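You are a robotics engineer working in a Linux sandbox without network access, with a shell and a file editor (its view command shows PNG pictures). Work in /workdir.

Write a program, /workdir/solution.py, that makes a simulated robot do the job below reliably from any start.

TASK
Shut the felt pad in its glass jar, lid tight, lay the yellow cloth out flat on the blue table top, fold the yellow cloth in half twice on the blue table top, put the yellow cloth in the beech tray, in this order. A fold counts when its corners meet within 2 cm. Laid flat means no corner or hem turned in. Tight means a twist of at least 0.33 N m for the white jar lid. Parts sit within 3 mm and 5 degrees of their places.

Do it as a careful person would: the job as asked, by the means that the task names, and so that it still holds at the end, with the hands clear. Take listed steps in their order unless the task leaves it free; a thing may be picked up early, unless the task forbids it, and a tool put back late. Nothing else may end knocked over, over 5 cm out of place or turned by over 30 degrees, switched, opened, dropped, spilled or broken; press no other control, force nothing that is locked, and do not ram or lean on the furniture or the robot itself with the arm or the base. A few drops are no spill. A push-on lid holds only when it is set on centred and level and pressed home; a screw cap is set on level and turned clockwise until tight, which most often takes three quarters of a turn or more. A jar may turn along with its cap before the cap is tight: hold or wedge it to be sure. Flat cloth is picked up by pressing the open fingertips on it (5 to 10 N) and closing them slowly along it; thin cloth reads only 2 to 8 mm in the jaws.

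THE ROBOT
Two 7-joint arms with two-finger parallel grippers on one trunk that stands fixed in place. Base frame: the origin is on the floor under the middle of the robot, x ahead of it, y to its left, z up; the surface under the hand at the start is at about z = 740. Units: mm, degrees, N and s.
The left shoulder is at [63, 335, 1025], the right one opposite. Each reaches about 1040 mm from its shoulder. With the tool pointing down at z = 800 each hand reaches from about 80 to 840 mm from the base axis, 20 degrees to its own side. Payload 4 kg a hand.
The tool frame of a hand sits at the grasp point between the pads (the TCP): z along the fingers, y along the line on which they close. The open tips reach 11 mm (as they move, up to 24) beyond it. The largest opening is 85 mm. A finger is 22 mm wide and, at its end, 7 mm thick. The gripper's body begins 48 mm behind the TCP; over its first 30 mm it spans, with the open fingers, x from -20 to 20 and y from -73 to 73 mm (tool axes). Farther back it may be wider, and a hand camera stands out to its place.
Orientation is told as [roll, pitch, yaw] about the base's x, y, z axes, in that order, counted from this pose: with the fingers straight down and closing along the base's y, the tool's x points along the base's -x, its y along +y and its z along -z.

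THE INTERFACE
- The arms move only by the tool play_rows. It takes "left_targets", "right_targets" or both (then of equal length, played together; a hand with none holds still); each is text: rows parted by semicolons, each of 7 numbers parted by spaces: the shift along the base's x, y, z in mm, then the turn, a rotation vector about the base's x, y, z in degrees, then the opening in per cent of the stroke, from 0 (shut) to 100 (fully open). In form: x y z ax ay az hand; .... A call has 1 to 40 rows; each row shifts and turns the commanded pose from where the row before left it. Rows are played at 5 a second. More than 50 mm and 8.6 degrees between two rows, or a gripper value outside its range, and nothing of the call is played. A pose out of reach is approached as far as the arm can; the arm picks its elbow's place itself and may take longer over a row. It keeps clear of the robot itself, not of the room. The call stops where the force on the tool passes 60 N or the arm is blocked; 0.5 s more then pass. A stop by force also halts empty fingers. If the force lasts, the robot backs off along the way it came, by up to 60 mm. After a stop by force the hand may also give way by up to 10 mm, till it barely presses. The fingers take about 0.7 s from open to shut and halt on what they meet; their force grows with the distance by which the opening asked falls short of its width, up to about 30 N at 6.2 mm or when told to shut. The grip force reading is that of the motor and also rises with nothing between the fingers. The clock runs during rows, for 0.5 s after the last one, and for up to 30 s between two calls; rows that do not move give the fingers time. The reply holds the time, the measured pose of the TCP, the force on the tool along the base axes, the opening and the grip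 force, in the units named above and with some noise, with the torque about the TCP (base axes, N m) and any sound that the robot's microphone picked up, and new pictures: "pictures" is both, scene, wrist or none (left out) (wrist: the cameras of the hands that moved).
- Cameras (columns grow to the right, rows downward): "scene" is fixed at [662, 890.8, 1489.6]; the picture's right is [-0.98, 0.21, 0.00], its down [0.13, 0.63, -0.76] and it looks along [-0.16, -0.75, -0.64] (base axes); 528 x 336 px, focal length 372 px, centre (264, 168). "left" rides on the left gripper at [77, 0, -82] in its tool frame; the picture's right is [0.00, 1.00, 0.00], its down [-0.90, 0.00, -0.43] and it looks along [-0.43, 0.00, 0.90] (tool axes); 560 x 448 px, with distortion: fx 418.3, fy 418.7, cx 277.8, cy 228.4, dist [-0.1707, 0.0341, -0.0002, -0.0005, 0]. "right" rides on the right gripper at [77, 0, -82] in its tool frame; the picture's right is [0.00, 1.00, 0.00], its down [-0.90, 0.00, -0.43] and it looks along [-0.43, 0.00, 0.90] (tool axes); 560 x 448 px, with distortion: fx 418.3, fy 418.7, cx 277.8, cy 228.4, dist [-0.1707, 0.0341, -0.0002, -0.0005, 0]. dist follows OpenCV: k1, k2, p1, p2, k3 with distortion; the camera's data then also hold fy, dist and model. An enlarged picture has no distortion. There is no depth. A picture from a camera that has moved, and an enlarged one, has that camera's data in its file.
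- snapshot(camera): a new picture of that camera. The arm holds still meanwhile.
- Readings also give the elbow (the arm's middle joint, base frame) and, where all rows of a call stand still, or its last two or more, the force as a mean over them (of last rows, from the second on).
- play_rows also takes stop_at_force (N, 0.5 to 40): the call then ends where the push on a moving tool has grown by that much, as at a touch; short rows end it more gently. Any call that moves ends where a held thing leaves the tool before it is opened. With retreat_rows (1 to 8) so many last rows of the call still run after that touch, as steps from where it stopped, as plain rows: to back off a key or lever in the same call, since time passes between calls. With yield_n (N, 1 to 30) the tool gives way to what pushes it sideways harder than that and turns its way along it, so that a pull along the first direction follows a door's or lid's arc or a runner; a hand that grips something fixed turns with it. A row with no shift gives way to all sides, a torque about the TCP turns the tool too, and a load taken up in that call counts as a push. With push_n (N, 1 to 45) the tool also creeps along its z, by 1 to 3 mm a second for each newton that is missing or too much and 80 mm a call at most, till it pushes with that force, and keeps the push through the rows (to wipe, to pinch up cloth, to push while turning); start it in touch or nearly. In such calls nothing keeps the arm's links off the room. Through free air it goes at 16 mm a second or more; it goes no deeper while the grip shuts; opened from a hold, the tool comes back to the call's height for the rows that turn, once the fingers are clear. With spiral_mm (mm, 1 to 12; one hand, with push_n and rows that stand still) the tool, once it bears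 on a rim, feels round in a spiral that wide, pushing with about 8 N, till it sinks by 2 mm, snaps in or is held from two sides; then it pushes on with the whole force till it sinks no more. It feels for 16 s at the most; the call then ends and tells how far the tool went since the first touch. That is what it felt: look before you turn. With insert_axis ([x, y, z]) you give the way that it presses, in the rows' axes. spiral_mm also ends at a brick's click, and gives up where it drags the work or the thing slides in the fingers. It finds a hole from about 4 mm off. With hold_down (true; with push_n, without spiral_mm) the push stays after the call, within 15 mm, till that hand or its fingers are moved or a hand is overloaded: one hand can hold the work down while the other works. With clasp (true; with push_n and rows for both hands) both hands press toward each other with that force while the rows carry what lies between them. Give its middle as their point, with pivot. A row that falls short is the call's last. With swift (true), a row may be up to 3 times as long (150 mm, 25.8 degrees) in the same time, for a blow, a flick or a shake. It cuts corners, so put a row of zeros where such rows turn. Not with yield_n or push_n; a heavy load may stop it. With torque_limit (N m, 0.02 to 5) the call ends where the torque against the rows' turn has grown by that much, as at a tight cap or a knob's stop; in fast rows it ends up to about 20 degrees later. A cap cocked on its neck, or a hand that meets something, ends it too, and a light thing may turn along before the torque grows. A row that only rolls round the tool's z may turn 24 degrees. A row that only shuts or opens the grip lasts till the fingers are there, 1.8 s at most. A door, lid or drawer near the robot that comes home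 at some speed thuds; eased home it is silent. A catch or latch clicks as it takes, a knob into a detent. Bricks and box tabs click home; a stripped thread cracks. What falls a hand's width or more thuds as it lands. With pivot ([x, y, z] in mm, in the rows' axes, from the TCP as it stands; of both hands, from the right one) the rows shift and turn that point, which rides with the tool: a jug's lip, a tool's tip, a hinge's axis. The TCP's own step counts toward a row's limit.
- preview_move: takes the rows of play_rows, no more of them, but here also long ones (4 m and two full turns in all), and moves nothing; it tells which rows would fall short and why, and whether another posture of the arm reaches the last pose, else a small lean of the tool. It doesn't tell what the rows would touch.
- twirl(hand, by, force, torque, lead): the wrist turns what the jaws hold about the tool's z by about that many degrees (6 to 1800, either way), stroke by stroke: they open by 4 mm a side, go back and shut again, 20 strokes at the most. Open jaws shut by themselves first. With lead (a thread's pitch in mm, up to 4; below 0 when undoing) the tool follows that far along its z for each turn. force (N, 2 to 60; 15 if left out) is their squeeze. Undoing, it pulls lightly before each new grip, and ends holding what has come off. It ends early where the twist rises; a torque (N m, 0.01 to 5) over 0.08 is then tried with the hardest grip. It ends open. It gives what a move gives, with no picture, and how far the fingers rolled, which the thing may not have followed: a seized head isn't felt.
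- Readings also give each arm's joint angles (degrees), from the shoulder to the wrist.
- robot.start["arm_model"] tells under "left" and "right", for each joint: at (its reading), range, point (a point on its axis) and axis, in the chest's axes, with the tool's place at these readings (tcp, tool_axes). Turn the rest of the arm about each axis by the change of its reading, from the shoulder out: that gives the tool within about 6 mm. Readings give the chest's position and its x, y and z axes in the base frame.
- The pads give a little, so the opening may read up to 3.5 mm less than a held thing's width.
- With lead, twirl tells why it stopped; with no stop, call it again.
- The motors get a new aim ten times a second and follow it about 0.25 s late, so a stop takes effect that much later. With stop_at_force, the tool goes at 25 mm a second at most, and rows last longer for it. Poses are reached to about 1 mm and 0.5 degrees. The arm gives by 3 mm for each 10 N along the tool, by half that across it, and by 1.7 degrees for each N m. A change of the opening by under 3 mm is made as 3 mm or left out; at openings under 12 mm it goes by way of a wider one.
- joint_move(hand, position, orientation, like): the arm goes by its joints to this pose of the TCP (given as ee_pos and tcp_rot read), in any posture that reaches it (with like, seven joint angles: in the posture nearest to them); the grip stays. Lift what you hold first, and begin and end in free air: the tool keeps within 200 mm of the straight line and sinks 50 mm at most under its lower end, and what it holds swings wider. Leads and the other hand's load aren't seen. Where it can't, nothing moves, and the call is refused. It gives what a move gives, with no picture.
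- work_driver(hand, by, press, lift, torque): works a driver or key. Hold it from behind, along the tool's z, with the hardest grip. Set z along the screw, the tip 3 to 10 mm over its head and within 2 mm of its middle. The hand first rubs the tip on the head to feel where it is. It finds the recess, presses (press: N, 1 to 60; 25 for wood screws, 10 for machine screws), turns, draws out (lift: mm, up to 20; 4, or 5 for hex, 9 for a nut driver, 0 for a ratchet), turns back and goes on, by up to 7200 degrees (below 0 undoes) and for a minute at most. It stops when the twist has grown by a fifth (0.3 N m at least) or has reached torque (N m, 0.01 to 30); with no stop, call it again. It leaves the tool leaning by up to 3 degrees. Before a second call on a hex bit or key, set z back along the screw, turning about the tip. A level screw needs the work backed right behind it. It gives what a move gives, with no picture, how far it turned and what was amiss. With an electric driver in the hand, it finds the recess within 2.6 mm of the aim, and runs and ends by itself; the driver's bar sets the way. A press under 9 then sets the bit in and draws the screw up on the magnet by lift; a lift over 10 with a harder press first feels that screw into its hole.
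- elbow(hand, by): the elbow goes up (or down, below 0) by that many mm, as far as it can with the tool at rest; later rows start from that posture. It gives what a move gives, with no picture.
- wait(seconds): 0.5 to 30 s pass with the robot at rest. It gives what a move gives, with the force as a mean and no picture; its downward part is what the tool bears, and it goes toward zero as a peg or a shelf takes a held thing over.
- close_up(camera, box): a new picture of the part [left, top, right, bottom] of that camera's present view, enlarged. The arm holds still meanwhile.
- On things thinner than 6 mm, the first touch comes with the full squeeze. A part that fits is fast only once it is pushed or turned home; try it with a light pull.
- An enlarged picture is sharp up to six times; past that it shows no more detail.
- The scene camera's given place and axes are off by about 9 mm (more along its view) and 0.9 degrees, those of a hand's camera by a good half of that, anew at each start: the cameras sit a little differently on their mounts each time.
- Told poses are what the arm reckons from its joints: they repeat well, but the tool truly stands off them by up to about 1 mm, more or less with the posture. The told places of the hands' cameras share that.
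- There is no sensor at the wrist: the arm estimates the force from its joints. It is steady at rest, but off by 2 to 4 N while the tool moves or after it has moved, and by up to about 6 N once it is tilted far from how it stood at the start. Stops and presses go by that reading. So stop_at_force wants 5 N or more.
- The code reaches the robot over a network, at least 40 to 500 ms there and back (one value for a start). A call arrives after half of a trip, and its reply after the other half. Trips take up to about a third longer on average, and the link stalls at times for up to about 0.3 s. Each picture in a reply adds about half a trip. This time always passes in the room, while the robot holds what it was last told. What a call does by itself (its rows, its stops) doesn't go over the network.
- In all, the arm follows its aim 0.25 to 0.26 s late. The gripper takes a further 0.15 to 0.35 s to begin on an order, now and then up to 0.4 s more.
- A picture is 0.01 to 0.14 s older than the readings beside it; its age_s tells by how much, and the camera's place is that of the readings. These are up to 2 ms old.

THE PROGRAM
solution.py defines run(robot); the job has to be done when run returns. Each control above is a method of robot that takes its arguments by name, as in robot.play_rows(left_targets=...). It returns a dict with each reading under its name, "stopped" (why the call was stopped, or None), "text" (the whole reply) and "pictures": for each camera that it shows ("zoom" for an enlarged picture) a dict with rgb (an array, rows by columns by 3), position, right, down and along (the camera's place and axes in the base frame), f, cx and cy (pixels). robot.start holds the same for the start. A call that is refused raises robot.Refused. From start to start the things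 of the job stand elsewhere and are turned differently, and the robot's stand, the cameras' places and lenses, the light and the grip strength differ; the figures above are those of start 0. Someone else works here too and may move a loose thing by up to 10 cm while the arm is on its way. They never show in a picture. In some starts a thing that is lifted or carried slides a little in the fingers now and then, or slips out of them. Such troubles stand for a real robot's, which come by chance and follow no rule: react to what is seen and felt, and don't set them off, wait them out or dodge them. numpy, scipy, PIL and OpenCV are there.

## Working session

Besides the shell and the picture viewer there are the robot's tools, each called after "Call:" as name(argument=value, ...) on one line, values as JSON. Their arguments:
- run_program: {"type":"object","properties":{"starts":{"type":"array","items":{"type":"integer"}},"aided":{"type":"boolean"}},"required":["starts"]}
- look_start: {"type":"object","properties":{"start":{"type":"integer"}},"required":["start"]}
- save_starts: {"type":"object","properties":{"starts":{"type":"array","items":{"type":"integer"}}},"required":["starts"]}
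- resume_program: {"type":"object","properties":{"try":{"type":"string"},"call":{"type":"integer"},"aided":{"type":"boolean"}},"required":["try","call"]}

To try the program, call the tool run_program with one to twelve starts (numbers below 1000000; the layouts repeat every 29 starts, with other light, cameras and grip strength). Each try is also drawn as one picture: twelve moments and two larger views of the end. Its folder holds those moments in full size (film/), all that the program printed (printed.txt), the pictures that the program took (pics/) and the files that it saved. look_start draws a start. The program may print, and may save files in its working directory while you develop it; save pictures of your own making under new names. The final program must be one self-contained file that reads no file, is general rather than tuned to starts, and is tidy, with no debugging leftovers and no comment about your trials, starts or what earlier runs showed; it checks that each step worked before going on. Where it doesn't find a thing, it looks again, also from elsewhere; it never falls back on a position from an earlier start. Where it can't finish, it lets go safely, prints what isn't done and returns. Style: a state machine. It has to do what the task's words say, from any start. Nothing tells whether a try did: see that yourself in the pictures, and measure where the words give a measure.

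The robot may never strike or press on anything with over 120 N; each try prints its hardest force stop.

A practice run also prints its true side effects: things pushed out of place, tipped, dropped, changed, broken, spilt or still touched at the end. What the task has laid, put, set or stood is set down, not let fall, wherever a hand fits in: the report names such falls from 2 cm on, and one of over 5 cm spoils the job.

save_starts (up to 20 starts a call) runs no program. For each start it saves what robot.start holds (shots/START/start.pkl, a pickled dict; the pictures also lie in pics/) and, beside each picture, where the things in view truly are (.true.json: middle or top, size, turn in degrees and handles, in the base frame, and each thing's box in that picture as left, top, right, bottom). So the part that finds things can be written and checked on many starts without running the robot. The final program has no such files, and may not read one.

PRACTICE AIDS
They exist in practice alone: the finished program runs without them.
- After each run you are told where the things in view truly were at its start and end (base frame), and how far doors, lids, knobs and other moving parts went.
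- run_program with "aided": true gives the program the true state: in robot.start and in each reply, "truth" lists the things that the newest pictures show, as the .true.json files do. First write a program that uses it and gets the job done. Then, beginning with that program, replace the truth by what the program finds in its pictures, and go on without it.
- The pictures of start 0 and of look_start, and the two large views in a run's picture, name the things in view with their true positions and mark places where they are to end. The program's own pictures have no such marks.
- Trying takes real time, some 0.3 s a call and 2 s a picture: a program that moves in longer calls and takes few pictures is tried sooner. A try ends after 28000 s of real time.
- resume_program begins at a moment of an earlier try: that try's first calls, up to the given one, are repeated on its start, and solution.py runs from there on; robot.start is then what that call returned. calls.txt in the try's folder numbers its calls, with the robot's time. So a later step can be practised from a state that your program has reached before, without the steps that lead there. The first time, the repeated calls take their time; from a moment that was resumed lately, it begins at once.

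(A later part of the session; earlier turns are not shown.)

```bash
cd /workdir && cat src/d_plan.py
```

```text
# ---------------------------------------------------------------- planning a lay

PINCH = 50.0  # the opening with which the fingers are set on the cloth
GATHER = 18.0  # how far the hand follows the outer finger in, so that the inner one stands still
HEM = 66.0  # the cloth between its edge and the inner finger
SCOOP = 35.0  # how much of the folded cloth the fingers scoop up
TRAIL = 145.0  # how far behind the hand the point lies that drawn cloth turns about
ROLL, CREST, TUG = 12.0, 100.0, 100.0
LEANS = [(a, b) for a in range(-72, 73, 12) for b in range(-60, 61, 12) if np.hypot(a, b) < 74]


@dataclass
class Pinch(Pose):
    """Open fingertips on the cloth: the way that they gather it, how far the hand follows, the place where they
    end up holding it, that point of the tool, and the corner's `loose` and `roll`."""
    closing: np.ndarray = None
    gather: float = 0.0
    point: np.ndarray = None
    tip: np.ndarray = None
    loose: bool = False
    roll: float = 0.0

    def gathered(self, pose, gap):
        """Where the hand that stands at `pose` is to be when its fingers have closed to `gap`."""
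        tips = pose.p + pose.axes @ [self.tip[0], 0.0, tip_length(PINCH)] + at(self.closing * self.gather, 0.0)
        return Pose(tips, pose.heading, pose.lean + self.closing * self.roll).carrying([self.tip[0], 0.0, tip_length(gap)])


def pinch_offers(corner, outline, sense, fussy):
    """Ways to pinch the cloth at a corner, with the camera to one side (sense 1 or -1) of the closing line.
    The hand leans only across that line, so that both fingertips touch."""
    slides = sorted(itertools.product(range(0, 61, 6), range(0, 31, 6)), key=norm)
    gather = GATHER * (corner.outer > -PINCH / 2)
    offers = []
    for angle in corner.angle + np.array([0.0] if corner.exact else [0.0, 15.0, -15.0, 30.0, -30.0, 45.0, -45.0, 67.0, -67.0, 90.0]):
        c, s = ray(angle)
        closing = c * corner.inward + s * corner.along
        first = corner.point + corner.along * (corner.inset + abs(s) * PINCH / 2) + corner.inward * (corner.outer + abs(c) * PINCH / 2)
        spots = (first + a * corner.along + b * corner.inward for a, b in slides)
        spot = next((p for p in spots if corner.exact or min(outline.depth(p + k * closing * PINCH / 2) for k in (-1, 1)) > 2.0), None)
        if spot is None:
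            continue
        heading = bearing(closing) + 90.0 * sense
        for tilt in np.arange(-48.0, 49.0, 8.0):
            if corner.loose and tilt * ray(heading) @ corner.along < LEAN:
                continue
            edge = -11.0 * np.sign(tilt)
            cost = 0.5 * abs(tilt) + fussy * abs(angle - corner.angle) + 0.5 * norm(spot - first)
            pinch = Pinch(at(spot, TOP + 1.0), heading, ray(heading) * tilt + closing * corner.roll / 2, cost, closing, gather,
                          spot + closing * gather, np.array([edge, 0.0, tip_length(0.0)]), corner.loose, corner.roll)
            offers.append(pinch.carrying([edge, 0.0, tip_length(PINCH)]))
    return offers


def pinches(table, corners, outline, fussy):
    """All the sets of pinches, by hand, with which one or two corners can be taken."""
    offers = [{sense: pinch_offers(corner, outline, sense, fussy) for sense in (1, -1)} for corner in corners]
    found = (table.choose({side: offer[sense] for side, offer, sense in zip(sides, offers, senses)}, PINCH)
             for sides in itertools.permutations(SIDES, len(corners))
             for senses in itertools.product((1, -1), repeat=len(corners)))
    return [holds for holds in found if holds]


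def cost_of(poses):
    return sum(pose.cost for pose in poses.values())


def unwinds(first, second):
    """Whether a wrist would have to go the long way round between two sets of poses."""
    return any(abs(spin(side, second[side]) - spin(side, pose)) > 150.0 for side, pose in first.items())


@dataclass
class Lane:
    """Where cloth is laid: the hands start above `start` and go along `way`; its trailing edge ends at `edge`."""
    start: np.ndarray
    edge: np.ndarray
    way: np.ndarray
    over_edge: bool
    cost: float


@dataclass
class Lay:
    """What is to be done with the cloth: it is `length` long, `head` of it in the fingers or ahead of them, and `width`
    wide, and is to lie on the `floor` within `area`; the hands may first pull it taut, `span` apart at the most."""
    area: Patch
    length: float
    width: float
    head: float = HEM
    span: float = 0.0
    fussy: float = 1.0
    glide: float = 34.0
    back: float = 0.0
    smooth: float = 0.0
    ahead: float = 0.0
    short: float = 20.0
    pitch: float = 0.0
    graze: float = 0.0
    drags: tuple = (90.0, 50.0, 20.0)

    @property
    def tail(self):
        return self.length - self.head

    def lanes(self, table):
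        area = self.area
        for angle in np.arange(0.0, 360.0, 22.5):
            way = turned(area.u, angle)
            over_edge = bool(way @ table.v > 0.99)
            for drag in (0.0,) if over_edge else self.drags:
                length = self.length + drag
                slack = area.half - (np.abs(ray(angle)) * length + np.abs(ray(angle + 90.0)) * self.width) / 2
                if slack.min() < 0.0:
                    continue
                for u, v in itertools.product(*(np.linspace(-s, s, 1 + 2 * int(np.ceil(s / 70))) for s in slack)):
                    edge = area.point(u, v) - way * (length / 2 - drag)
                    back = table.local(edge)[1] + table.half[1] + 22.0 if over_edge else drag or 115.0
                    cost = (0.0 if over_edge else 23.0 + 0.3 * (self.drags[0] - drag)) + 8.0 * (np.abs([u, v]) >= slack).sum()
                    yield Lane(edge - way * back, edge, way, over_edge, cost + 0.01 * np.hypot(u, v))


@dataclass
class Carry:
    """Cloth in one or both hands. The line between them is to be turned by `turn`, and made `spread` times as long."""
    table: Table
    holds: dict
    turn: float
    spread: float = 1.0

    @property
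    def middle(self):
        return np.mean([hold.point for hold in self.holds.values()], axis=0)

    @property
    def span(self):
        return 2.0 * norm(next(iter(self.holds.values())).point - self.middle)

    def points(self, middle, short=0.0):
        """The places of the hands round a middle, with `short` degrees of the turn still to come."""
        return {side: middle + turned(hold.point - self.middle, self.turn - short) * self.spread
                for side, hold in self.holds.items()}

    def poses(self, points, z, short=0.0, opening=0.0, pitch=(0.0, 0.0)):
        """Poses that hold the cloth at these points, the fingers pointing as nearly `pitch` off straight down as may be.
        With an opening, they are to let go there: the fingertips' lowest corner is at z, and either finger has that much room."""
        offers, touching = {}, opening > 0.0
        for side, hold in self.holds.items():
            heading = hold.heading + self.turn - short
            first = hold.lean @ ray(hold.heading)
            wanted = norm(pitch) * np.sign(pitch @ left_of(ray(heading)))
            offers[side] = []
            for a, b in LEANS:
                cost = 0.5 * abs(a) + 0.2 * abs(a - first) + (1.5 if touching else 0.7) * abs(b - wanted)
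                pose = Pose(at(points[side], z), heading, turned(np.array([a, b], float), heading), cost)
                rise = 11.0 * abs(pose.axes[2, 0]) + hold.tip[0] * pose.axes[2, 0] + 8.0 * abs(pose.axes[2, 1])
                offers[side].append(pose.carrying(hold.tip - pose.axes[2] * rise * touching))
        return self.table.choose(offers, 2.0 * opening)

    def route(self, marks):
        """Poses for each of the marks, or None if one is out of reach or a wrist would have to unwind on the way."""
        found = []
        for mark in marks:
            poses = self.poses(*mark)
            if not poses or found and unwinds(found[-1], poses):
                return None
            found.append(poses)
        return found

    def lift(self, hub, lay):
        """Up from the top and round, till the cloth hangs free over the hub."""
        height = lay.tail + 70.0
        parts = np.linspace(0.0, 1.0, 2 + int(abs(self.turn) / 30.0 + 1.0))
        return self.route((self.points(self.middle + (hub - self.middle) * part, short),
                           TOP + 60.0 + (height - 60.0) * min(1.0, 1.6 * part), short)
                          for part, short in zip(parts, self.turn * (1.0 - parts)))

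    def run(self, lane, lay):
        """From hanging free, down along the lane to the floor. The cloth's end brushes the floor first, or its edge."""
        if lane.over_edge:
            hang = min(200.0, lay.tail - 50.0)
            marks = [(lane.start, hang), (lane.start + lane.way * 0.85 * hang, lay.glide + 6.0)]
        else:
            graze = max(60.0, norm(lane.edge - lane.start) - 30.0) if lay.graze else 60.0
            marks = [(lane.start, lay.tail + 12.0 + lay.graze), (lane.start + lane.way * graze, lay.tail - 18.0 + lay.graze)]
        marks = [(self.points(xy), TOP + z) for xy, z in [(lane.start, lay.tail + 70.0), *marks]]
        pitch = lane.way * lay.pitch
        marks.append((self.points(lane.edge + lane.way * (lay.tail - lay.short)), TOP + lay.glide, 0.0, 0.0, pitch))
        end = self.points(lane.edge + lane.way * (lay.tail - lay.back))
        if lay.pitch:
            marks.append((end, TOP + 5.0, 0.0, 1.0, pitch))
        return self.route(marks + [(end, TOP + 5.0, 0.0, PINCH)] * (lay.pitch >= 0.0))


def strain(side, xy):
    """Roughly how many degrees the hand has to lean to get there."""
    return max(0.0, norm(xy - SHOULDER[side][:2]) - 660.0) / 5.0


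@dataclass(eq=False)
class Plan:
    lay: Lay
    carry: Carry
    lane: Lane
    hub: np.ndarray
    cost: float
    lift: list = None
    run: list = None

    def __lt__(self, other):
        return self.cost < other.cost

    @property
    def wide(self):
        """The carry with the hands as far apart as they may come."""
        return replace(self.carry, spread=max(1.0, self.lay.span / max(self.carry.span, 1.0)))


def drafts(table, zone, outline, corners, lay):
    """Pairings of pinches and lanes, with a first guess of their cost.
    A held hem comes out flat only if it lands the same side up as it lay, which is what sets the turn."""
    spots, lanes = zone.grid(30.0, -110.0).reshape(-1, 2), list(lay.lanes(table))
    for holds in pinches(table, corners, outline, lay.fussy):
        points = [hold.point for hold in holds.values()]
        body = corners[0].inward if len(points) == 1 else left_of(unit(points[1] - points[0]))
        bodies = [body * np.sign(body @ (outline.middle - points[0]))] if next(iter(holds.values())).gather else [body, -body]
        hub = min(spots, key=lambda xy: max(norm(xy - SHOULDER[side][:2]) for side in holds) + 0.3 * norm(xy - zone.centre))
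        for lane, body in itertools.product(lanes, bodies):
            turn = wrap(bearing(-lane.way) - bearing(body))
            plan = Plan(lay, Carry(table, holds, turn), lane, hub, cost_of(holds) + lane.cost + abs(turn) / 9.0)
            strains = [strain(side, xy) for middle in (lane.start, lane.edge + lane.way * lay.tail)
                       for side, xy in plan.wide.points(middle).items()]
            if max(strains) < 75.0 and (len(points) == 1 or abs(turn) < 140.0):
                yield replace(plan, cost=plan.cost + 0.5 * sum(strains))


def repriced(plans, surcharge, patience):
    """The plans, which come cheapest first, in the order that they have with a surcharge; None rules a plan out.
    The cheapest so far is given out at the latest when `patience` of them are waiting."""
    waiting = []
    for plan in plans:
        while waiting and (waiting[0].cost <= plan.cost or len(waiting) > patience):
            yield heapq.heappop(waiting)
        more = surcharge(plan)
        if more is not None:
            plan.cost += more
            heapq.heappush(waiting, plan)
    yield from sorted(waiting)


def plans_to_lay(table, zone, outline, corners, lay, after=lambda plan: 0.0):
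    """Ways to take the cloth by the corners and lay it, the cheapest first. `after` tells what a plan costs later on."""
    lifts = {}

    def work_out(plan):
        wide, key = plan.wide, (id(plan.carry.holds), round(plan.carry.turn))
        if key not in lifts:
            lifts[key] = wide.poses(wide.points(plan.hub), TOP + lay.tail + 70.0) and plan.carry.lift(plan.hub, lay)
        plan.lift = lifts[key]
        plan.run = plan.lift and wide.run(plan.lane, lay)
        return 0.5 * cost_of(plan.run[-1]) if plan.run and not unwinds(plan.lift[-1], plan.run[0]) else None

    plans = repriced(sorted(drafts(table, zone, outline, corners, lay)), after, 1000)
    return repriced(itertools.islice(plans, 400), work_out, 14)


def middle_line(corners, k, crease=None):
    """The two ends of the line that halves the k-th side of a rectangle and the opposite one, to be pinched astride.
    If the cloth has a crease toward some way, its layers are loose at the other end."""
    ends = [(corners[i] + corners[(i + 1) % 4]) / 2 for i in (k, (k + 2) % 4)]
    along = unit(ends[1] - ends[0])
    loose = [crease is not None and way @ crease > 0.0 for way in (along, -along)]
    return [Corner(end, way, left_of(along), inset=INSET if free else 11.0, outer=-PINCH / 2, exact=True, loose=free)
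            for end, way, free in zip(ends, (along, -along), loose)]


def plans_to_fold(table, zone, tray, outline, k, crease):
    """Ways to halve the k-th side of the cloth, the cheapest first, with a look ahead to the next step: the pinch for
    the second fold, or if there is a crease already, the way into the tray."""
    corners, costs = outline.corners(), {}
    lengths = sides_of(corners)
    length, width = lengths[[k, k - 2]].mean() / 2, lengths[[k - 1, k - 3]].mean()

    def next_step(plan):
        lane = plan.lane
        key = tuple(np.round(np.concatenate([lane.edge / 30.0, lane.way * 10.0])))
        if key not in costs and crease is None:
            strip = Patch(lane.edge + lane.way * length / 2, left_of(lane.way), np.array([width, length]) / 2).corners
            costs[key] = min(map(cost_of, pinches(table, middle_line(strip, 0), Outline(strip), 3.0)), default=500.0)
        elif key not in costs:
            hitch = lane.edge + lane.way * (length - SCOOP + TUG)
            found = tows(table, tray, hitch, lane.way, length) if zone.margin(hitch + lane.way * (SCOOP + 25.0)) > 0.0 else ()
            costs[key] = min((tow.cost for tow in found), default=500.0) + 150.0 * lane.over_edge
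        return costs[key]

    lay = Lay(zone, length, width, head=PINCH / 2 if crease is None else PINCH, **VARIANT["fold2" if crease is not None else "fold1"])
    return plans_to_lay(table, zone, outline, middle_line(corners, k, crease), lay, next_step)


@dataclass
class Tow:
    """The places of a hand that draws the folded cloth along, its heights, and by how much the cloth has turned at each."""
    places: np.ndarray
    heights: np.ndarray
    turns: np.ndarray
    cost: float = 0.0


def tugs(hitch, crease, _):
    """A short pull straight on."""
    yield Tow(hitch + np.outer([0.5 * TUG, TUG - 10.0, TUG], crease), TOP + np.array([24.0, 24.0, 7.0]), np.zeros(3))


def tow_to(goal, way, hitch, crease, lead, ahead):
    """The places of a hand that draws the cloth, never pushing it, to arrive along `way`, and the cloth's heading at each.
    It goes `lead` steps straight on, and then aims at the line of arrival, so many mm `ahead`."""
    places, headings = [hitch], [bearing(crease)]
    while (goal - places[-1]) @ way > 1.0 and len(places) < 24:
        aim = goal - way * max(0.0, (goal - places[-1]) @ way - ahead)
        off = np.clip(wrap(bearing(aim - places[-1]) - headings[-1]), -85.0, 85.0) * (len(places) > lead)
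        step = ray(headings[-1] + off) * min(40.0, norm(goal - places[-1]))
        places.append(places[-1] + step)
        headings.append(headings[-1] + wrap(bearing(step + ray(headings[-1]) * TRAIL) - headings[-1]))
    return np.array(places[1:]), np.array(headings[1:])


def tows(top, tray, hitch, crease, length):
    """The ways into the tray, for cloth that is held at `hitch` and trails `length` back from its crease."""
    for way in (tray.u, tray.v, -tray.u, -tray.v):
        rim, goal = tray.centre - way * TRAY_HALF.mean(), tray.centre + way * (length / 2 - SCOOP + 5.0)
        if (rim - hitch) @ way < 20.0 or way @ top.u < 0.6:
            continue
        for lead, ahead in itertools.product(range(5), (50.0, 100.0, 200.0)):
            places, headings = tow_to(goal, way, hitch, crease, lead, ahead)
            over = int(np.argmax((places - rim) @ way > 0.0))
            skew, aside = abs(wrap(headings[over] - bearing(way))), abs((places[over] - rim) @ left_of(way))
            turns = headings - bearing(crease)
            if norm(places[-1] - goal) < 1.0 and skew < 35.0 and aside < 25.0 and top.margin(places) > 40.0:
                rising = np.interp([tray.margin(xy) for xy in places], [-120.0, -45.0], [24.0, CREST])
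                heights = TOP + np.minimum(rising, np.interp(np.linalg.norm(places - goal, axis=1), [0.0, 150.0], [40.0, CREST]))
                heights[-1] = TRAY_FLOOR + 7.0
                yield Tow(places, heights, turns, 0.4 * np.abs(np.diff(turns, prepend=0.0)).sum() + skew + aside + 0.5 * len(places))


def routes_to_tow(table, outline, crease, tows_from):
    """Pinches at the middle of the last crease, with routes along the tows and the way that the cloth then points; the
    cheapest first. The cloth never hangs free, for then its inner layer would slide out."""
    corners, found = outline.corners(), []
    k = min(range(4), key=lambda k: side_corners(corners, k)[0].inward @ crease)
    ends, length = side_corners(corners, k), sides_of(corners)[[k - 1, k - 3]].mean()
    middle = replace(ends[0], point=(ends[0].point + ends[1].point) / 2, inset=0.0, outer=SCOOP - PINCH, exact=True, roll=ROLL)
    for holds in pinches(table, [middle], outline, 1.0):
        (side, hold), = holds.items()
        for tow in sorted(tows_from(hold.point, -hold.closing, length), key=lambda tow: tow.cost)[:4]:
            carry = Carry(table, holds, tow.turns[-1])
            marks = [({side: xy}, z, carry.turn - turn) for xy, z, turn in zip(tow.places, tow.heights, tow.turns)]
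            route = carry.route([({side: hold.point}, max(TOP + 20.0, tow.heights[0] - 30.0), carry.turn), *marks[:-1], (*marks[-1], 34.0)])
            if route:
                found.append((hold.cost + tow.cost + np.mean([cost_of(poses) for poses in route]), holds, route, turned(-hold.closing, carry.turn)))
    return [item[1:] for item in sorted(found, key=lambda item: item[0])]
```

```bash
cd /workdir && cat src/a_base.py
```

```text
"""Shut the pad in its jar, lay the cloth flat, fold it twice and put it in the tray."""
import heapq
import itertools
from dataclasses import dataclass, field, replace
from functools import cached_property, lru_cache, partial

import cv2
import numpy as np
from scipy import ndimage
from scipy.optimize import least_squares
from scipy.spatial.distance import cdist
from scipy.spatial.transform import Rotation

SIDES = ("left", "right")
OTHER = {"left": "right", "right": "left"}
SHOULDER = {"left": np.array([63.0, 335.0, 1025.0]), "right": np.array([63.0, -335.0, 1025.0])}
UPPER_ARM, FOREARM, WRIST = 420.8, 314.3, 309.5
STROKE = 85.0
TOP = 740.0
TRAVEL = TOP + 150.0
CAMERA = np.array([77.0, 0.0, -82.0])
UP = np.array([0.0, 0.0, 1.0])
DOWN = [0.0, 0.0, -1.0]
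BLUE_TINTS = np.array([-0.28, -0.38])
TRAY_RIM, TRAY_FLOOR, TRAY_HALF = TOP + 35.0, TOP + 6.0, np.array([130.0, 125.0])
TOP_HALF = np.array([500.0, 232.0])
CLOTH = np.array([376.0, 347.0])

# Balls (x, y, z, radius) in the tool frame that enclose a hand and its camera.
HAND = np.array([[0, 0, 8, 16], [0, 45, -55, 28], [0, -45, -55, 28], [0, 0, -125, 42], [-38, 0, -105, 24],
                 [80, 0, -100, 24], [55, 22, -155, 30], [55, -22, -155, 30], [0, 0, -220, 46],
                 [0, 0, -WRIST, 52]], float)
RADII = np.concatenate([HAND[:, 3], [76.0], np.full(9, 60.0)])  # with those round the shoulder and the links
STAND = np.array([165.0, 470.0, 890.0])  # the front, the ends and the top of the plate that the arms stand on
POST = 45.0  # the room to be left round the robot's middle


class Trouble(Exception):
    """A step did not work; the state machine decides how to go on."""


# ---------------------------------------------------------------- geometry

def norm(v):
    return float(np.linalg.norm(v))


def unit(v):
    return np.asarray(v, float) / max(norm(v), 1e-9)


def wrap(angle):
    return (angle + 180.0) % 360.0 - 180.0


def bearing(v):
    return float(np.degrees(np.arctan2(v[1], v[0])))


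def ray(angle):
    return np.array([np.cos(np.radians(angle)), np.sin(np.radians(angle))])


def left_of(v):
    return np.array([-v[1], v[0]])


def turned(v, angle):
    c, s = ray(angle)
    return c * np.asarray(v) + s * left_of(v)


def at(xy, z):
    return np.array([xy[0], xy[1], z], float)


def tip_length(gap):
    """How far the fingertips stand beyond the TCP at this opening."""
    return float(np.interp(gap, [0, 25, 40, 58, 72, 85], [24, 23.4, 22, 19, 15.5, 11]))


def leaning(lean):
    return cv2.Rodrigues(np.radians([lean[1], -lean[0], 0.0]))[0]


@lru_cache(maxsize=50000)
def tool_axes(heading, *lean):
    c, s = ray(heading)
    return leaning(lean) @ np.array([[c, s, 0.0], [s, -c, 0.0], [0.0, 0.0, -1.0]])


@dataclass
class Pose:
    """TCP place, bearing of the camera side, the way (degrees) that the fingers lean from straight down,
    and how much the pose is disliked where there is a choice."""
    p: np.ndarray
    heading: float
    lean: np.ndarray = (0.0, 0.0)
    cost: float = 0.0

    def __post_init__(self):
        self.p, self.lean = np.array(self.p, float), np.array(self.lean, float)

    @property
    def axes(self):
        return tool_axes(float(self.heading), *self.lean.tolist())

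    @staticmethod
    def of(p, axes):
        z = axes[:, 2]
        lean = np.degrees(np.arctan2(norm(z[:2]), -z[2])) * unit(z[:2])
        return Pose(p, bearing((leaning(lean).T @ axes)[:, 0]), lean)

    def shifted(self, d):
        return replace(self, p=self.p + d)

    def raised(self, dz):
        return self.shifted(UP * dz)

    def carrying(self, local):
        """The pose that puts this point of the tool, and not the TCP, at the place."""
        return self.shifted(-self.axes @ local)


def read_pose(reply, side):
    turn = Rotation.from_euler("xyz", reply[side + "_tcp_rot"], degrees=True).as_matrix()
    return Pose.of(reply[side + "_ee_pos"], turn @ np.diag([-1.0, 1.0, -1.0]))


def azimuth(side, p):
    return bearing(np.asarray(p)[:2] - SHOULDER[side][:2])


def spin(side, pose):
    return wrap(pose.heading - azimuth(side, pose.p))


def turn_about(a, b, axis):
    return np.degrees(np.arctan2((np.cross(a, b) * axis).sum(-1), (a * b).sum(-1)))


def units(vectors):
    return vectors / np.maximum(np.linalg.norm(vectors, axis=-1, keepdims=True), 1e-9)


def postures(side, poses):
    """For each pose, with the elbow up: whether the arm reaches it, its joint angles, and balls that enclose it."""
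    p, axes = np.array([pose.p for pose in poses]), np.array([pose.axes for pose in poses])
    span = p - WRIST * axes[:, :, 2] - SHOULDER[side]
    d = np.linalg.norm(span, axis=1, keepdims=True)
    along = np.clip((UPPER_ARM ** 2 - FOREARM ** 2 + d * d) / (2 * d), 0.0, UPPER_ARM)
    upper = span / d * along + units(UP - span * span[:, 2:] / d ** 2) * np.sqrt(UPPER_ARM ** 2 - along ** 2)
    fore = units(span - upper)
    hinge = units(np.cross(UP, span))
    bend = units(np.cross(fore, axes[:, :, 2]))
    bend[(bend * hinge).sum(1) < -0.3] *= -1.0
    mirror = 1.0 if side == "left" else -1.0
    joints = np.column_stack([
        -mirror * np.degrees(np.arctan2(span[:, 1], span[:, 0])), turn_about(UP, upper, hinge), np.zeros(len(p)),
        turn_about(upper, fore, hinge), mirror * turn_about(hinge, bend, fore), turn_about(fore, axes[:, :, 2], bend),
        mirror * turn_about(-bend, axes[:, :, 1], axes[:, :, 2])])
    reached = (d[:, 0] > 255.0) & (d[:, 0] < 722.0) & (np.abs(joints[:, [0, 5, 6]]) < [125.0, 110.0, 160.0]).all(1)
    links = [SHOULDER[side] + upper * part for part in (0.0, 0.2, 0.4, 0.6, 0.8, 1.0)]
    links += [SHOULDER[side] + upper + (span - upper) * part for part in (0.2, 0.4, 0.6, 0.8)]
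    centres = np.concatenate([p[:, None] + np.einsum("nij,kj->nki", axes, HAND[:, :3]), np.stack(links, 1)], 1)
    return reached, joints, centres


def arm_gaps(left, right, tips=True):
    """The gap between the two arms, for each pairing of their sets of balls; with or without the fingertips."""
    apart = cdist(left.reshape(-1, 3), right.reshape(-1, 3)).reshape(len(left), len(RADII), len(right), len(RADII))
    skip = 0 if tips else 1
    return (apart - RADII[:, None, None] - RADII)[:, skip:, :, skip:].min(axis=(1, 3))


@dataclass
class Patch:
    """A level rectangle with the axes u and v."""
    centre: np.ndarray
    u: np.ndarray
    half: np.ndarray

    @property
    def v(self):
        return left_of(self.u)

    def point(self, u, v):
        return self.centre + u * self.u + v * self.v

    @property
    def corners(self):
        return np.array([self.point(*self.half * signs) for signs in ((-1, -1), (1, -1), (1, 1), (-1, 1))])

    def local(self, xy):
        return (np.asarray(xy, float)[..., :2] - self.centre) @ np.array([self.u, self.v]).T

    def margin(self, xy):
        """How far inside of the edges the outermost of these points lies."""
        return float((self.half - np.abs(self.local(xy))).min())

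    def grid(self, step, border=0.0):
        """Places all over it, in columns along u and rows along v."""
        u, v = np.meshgrid(*(np.arange(-size, size + 1e-6, step) for size in self.half + border))
        return self.centre + u[..., None] * self.u + v[..., None] * self.v

    @staticmethod
    def around(points):
        """The smallest one round the points, with u along its longer side."""
        centre, size, angle = cv2.minAreaRect(np.asarray(points, np.float32))
        return Patch(np.array(centre), ray(angle + 90.0 * (size[0] < size[1])), np.array([max(size), min(size)]) / 2)


@dataclass
class Table(Patch):
    """The blue top: u runs along it to the right, v away from the robot, where a wall stands behind it.
    What the hands have to keep off is given as upright cylinders: x, y, top, radius."""
    things: np.ndarray = field(default_factory=lambda: np.zeros((0, 4)))

    @staticmethod
    def around(points):
        top = Patch.around(points)
        return Table(top.centre, top.u if top.v @ top.centre > 0 else -top.u, top.half)

    def room(self, centres, radii):
        """For each set of balls, its distance from the nearest of the things."""
        if not len(self.things):
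            return np.full(len(centres), np.inf)
        beside = cdist(centres.reshape(-1, 3)[:, :2], self.things[:, :2]).reshape(*centres.shape[:2], -1) - self.things[:, 3]
        above = centres[:, :, 2:] - self.things[:, 2]
        return (np.hypot(np.maximum(beside, 0.0), np.maximum(above, 0.0)) - radii[:, None]).min(axis=(1, 2))

    def possible(self, side, poses, gap=0.0):
        """Those of the poses that the arm reaches without touching anything, the cheapest first, and the balls for each."""
        if not poses:
            return [], []
        reached, joints, balls = postures(side, poses)
        off_wall = (self.local(balls)[:, :, 1] + RADII).max(1) < self.half[1] + 6.0
        off_top = (balls[:, 1:, 2] - RADII[1:]).min(1) > TOP + 2.0
        off_stand = ((np.dstack([balls[:, :, 0], np.abs(balls[:, :, 1]), balls[:, :, 2]]) - STAND).max(2) > RADII).all(1)
        off_post = (np.linalg.norm(balls[:, :, :2], axis=2) > RADII + POST).all(1)
        kept = np.flatnonzero(reached & off_wall & off_top & off_stand & off_post)
        if not len(kept):
            return [], []
        fingers = np.array([[0.0, k * (gap / 2 + out), tip_length(gap) - back] for k in (-1, 1) for out, back in ((2, 9), (10, 36))])
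        centres = np.array([poses[i].p + fingers @ poses[i].axes.T for i in kept])
        room = self.room(np.concatenate([centres, balls[kept, 1:len(HAND)]], 1),
                         np.concatenate([[10.0, 15.0, 10.0, 15.0], HAND[1:, 3]]))
        costs = np.maximum(0.0, 20.0 - room) + np.maximum(0.0, 38.0 - joints[kept, 3])
        found = [(replace(poses[i], cost=poses[i].cost + cost), i) for i, cost, free in zip(kept, costs, room) if free > 1.0]
        found.sort(key=lambda item: item[0].cost)
        return [pose for pose, _ in found], balls[[i for _, i in found]]

    def rest(self, side):
        """Where an arm waits, out to its own side."""
        out = 1.0 if side == "left" else -1.0
        way = out * (25.0 + 1.3 * max(0.0, out * bearing(self.v)))
        return Pose(at(SHOULDER[side][:2] + 390.0 * ray(way), 1060.0), way)

    def first(self, side, poses, gap=0.0):
        """The cheapest possible one of the poses, with the other arm at rest; or None."""
        poses, balls = self.possible(side, list(poses), gap)
        resting = postures(OTHER[side], [self.rest(OTHER[side])])[2]
        return next((pose for pose, arm in zip(poses, balls) if arm_gaps(arm[None], resting)[0, 0] > 20.0), None)

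    def clear(self, side, pose):
        """The pose taken up and back to where the hand can travel and turn."""
        back = max(0.0, self.local(pose.p)[1] - self.half[1] + 150.0)
        pose = pose.shifted(at(-back * self.v, max(0.0, TRAVEL - pose.p[2])))
        span = pose.p - WRIST * pose.axes[:, 2] - SHOULDER[side]
        return pose.shifted(at(-unit(span[:2]) * 1.2 * max(0.0, norm(span) - 712.0), 0.0))

    def way(self, side, start, goal, gap=STROKE):
        """The steps from one pose to another by way of free air."""
        return [Step(self.clear(side, start)), Step(self.clear(side, goal), gap), Step(goal)]

    def choose(self, offers, gap=0.0, apart=12.0):
        """Of the poses on offer for one or both hands, the cheapest possible that keep the arms apart; or None."""
        if len(offers) == 1:
            found = {side: self.first(side, poses, gap) for side, poses in offers.items()}
            return found if all(found.values()) else None
        found = {side: self.possible(side, poses, gap) for side, poses in offers.items()}
        if not all(poses for poses, _ in found.values()):
            return None
        (left, left_balls), (right, right_balls) = ((found[side][0][:24], found[side][1][:24]) for side in SIDES)
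        gaps = arm_gaps(left_balls, right_balls)
        cost = np.add.outer([pose.cost for pose in left], [pose.cost for pose in right])
        cost = cost + 0.6 * np.clip(apart + 30.0 - gaps, 0.0, None) + 1e6 * (gaps < apart)
        i, j = np.unravel_index(cost.argmin(), cost.shape)
        return None if cost[i, j] >= 1e6 else {"left": left[i], "right": right[j]}


# ---------------------------------------------------------------- motion

@dataclass
class Step:
    """A straight stretch of a hand's way. No pose: stand still. No gap: keep the grip."""
    pose: Pose = None
    gap: float = None
    speed: float = 230.0
    rows: int = 1
    ramp: bool = False


def rows_between(start, goal, swing, first_gap, last_gap, count):
    """Rows of shift, turn and opening (mm) from one pose to another, the heading changing by `swing`."""
    rows, axes = [], start.axes
    for part in np.arange(1, count + 1) / count:
        tool = Pose(goal.p, start.heading + swing * part, start.lean + (goal.lean - start.lean) * part).axes
        rows.append([*(goal.p - start.p) / count, *Rotation.from_matrix(tool @ axes.T).as_rotvec(degrees=True),
                     first_gap + (last_gap - first_gap) * part])
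        axes = tool
    return rows


def targets(rows, part):
    """A part of each hand's rows as the robot takes them."""
    def text(row):
        return " ".join(f"{x:.3f}" for x in (*row[:6], np.clip(100.0 * row[6] / STROKE, 0.0, 100.0)))

    return {side + "_targets": "; ".join(map(text, rows[side][part])) for side in rows}


class Arms:
    """Plays ways of one or both hands as rows, and keeps the newest readings."""

    def __init__(self, robot):
        self.robot = robot
        self.reply = robot.start
        self.asked = {side: STROKE for side in SIDES}

    def pose(self, side):
        return read_pose(self.reply, side)

    def gap(self, side):
        return self.reply[side + "_finger_gap"]

    def grip(self, side):
        return self.reply[side + "_grasp_force"]

    def force(self, side):
        return np.array(self.reply[side + "_contact_force"], float)

    def call(self, control, **arguments):
        try:
            reply = getattr(self.robot, control)(**arguments)
        except self.robot.Refused as refusal:
            raise Trouble(f"{control} was refused: {refusal}")
        if "left_ee_pos" in reply:
            self.reply = reply
        return reply

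    def play(self, ways, pictures="none", **options):
        """Plays lists of steps, side by side; returns why the robot stopped early, or None."""
        rows = self._rows(ways)
        self.asked.update({side: rows[side][-1][-1] for side in ways})
        total = len(next(iter(rows.values())))
        for first in range(0, total, 40):
            reply = self.call("play_rows", pictures=pictures if first + 40 >= total else "none",
                              **targets(rows, slice(first, first + 40)), **options)
            if reply["stopped"]:
                return reply["stopped"]
        return None

    def can_play(self, ways):
        """Asks the robot whether its arms could go these ways from where they stand."""
        try:
            return "fall short" not in self.call("preview_move", **targets(self._rows(ways, coarse=True), slice(40)))["text"]
        except Trouble:
            return False

    def _rows(self, ways, coarse=False):
        now = {side: (self.pose(side), self._spin(side), self.asked[side]) for side in ways}
        rows = {side: [] for side in ways}
        for steps in itertools.zip_longest(*ways.values(), fillvalue=Step()):
            stretches, count = {}, 1
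            for side, step in zip(ways, steps):
                start, start_spin, gap = now[side]
                goal = step.pose or start
                now[side] = (goal, spin(side, goal) if step.pose else start_spin, gap if step.gap is None else step.gap)
                swing = wrap(azimuth(side, goal.p) - azimuth(side, start.p)) + now[side][1] - start_spin
                turn = np.hypot(swing, norm(goal.lean - start.lean))
                wanted = turn / 45.0 if coarse else max(step.rows, norm(goal.p - start.p) / (step.speed / 5), turn / 7.6)
                count = max(count, int(np.ceil(wanted - 1e-6)))
                stretches[side] = (start, goal, swing, gap if step.ramp else now[side][2], now[side][2])
            for side in ways:
                rows[side] += rows_between(*stretches[side], count)
        return rows

    def _spin(self, side):
        """The hand's heading from its arm's azimuth, counted on the side that the last joint stands on."""
        pose = self.pose(side)
        joint = self.reply[side + "_joint angles"][6] * (-1.0 if side == "left" else 1.0)
        return joint + wrap(spin(side, pose) - joint)

    def go(self, ways, tolerance=6.0, **options):
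        """Plays the ways through free air and makes sure that the hands got to their ends."""
        stopped = self.play(ways, **options)
        goals = {side: [step for step in way if step.pose][-1:] for side, way in ways.items()}
        goals = {side: way for side, way in goals.items() if way}
        if not stopped and self._miss(goals) > tolerance:
            stopped = self.play(goals, **options)
        if stopped or self._miss(goals) > tolerance:
            raise Trouble(stopped or "a hand fell short of its aim")

    def _miss(self, goals):
        misses = [max(norm(way[0].pose.p - self.pose(side).p),
                      np.degrees(Rotation.from_matrix(way[0].pose.axes @ self.pose(side).axes.T).magnitude()))
                  for side, way in goals.items()]
        return max(misses, default=0.0)

    def swing(self, side, pose):
        """Goes to a pose in free air by the joints, ending with the elbow up."""
        angles = Rotation.from_matrix(pose.axes @ np.diag([-1.0, 1.0, -1.0])).as_euler("xyz", degrees=True)
        self.call("joint_move", hand=side, position=pose.p.round(1).tolist(), orientation=angles.round(2).tolist(),
                  like=postures(side, [pose])[1][0].round(1).tolist())
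```

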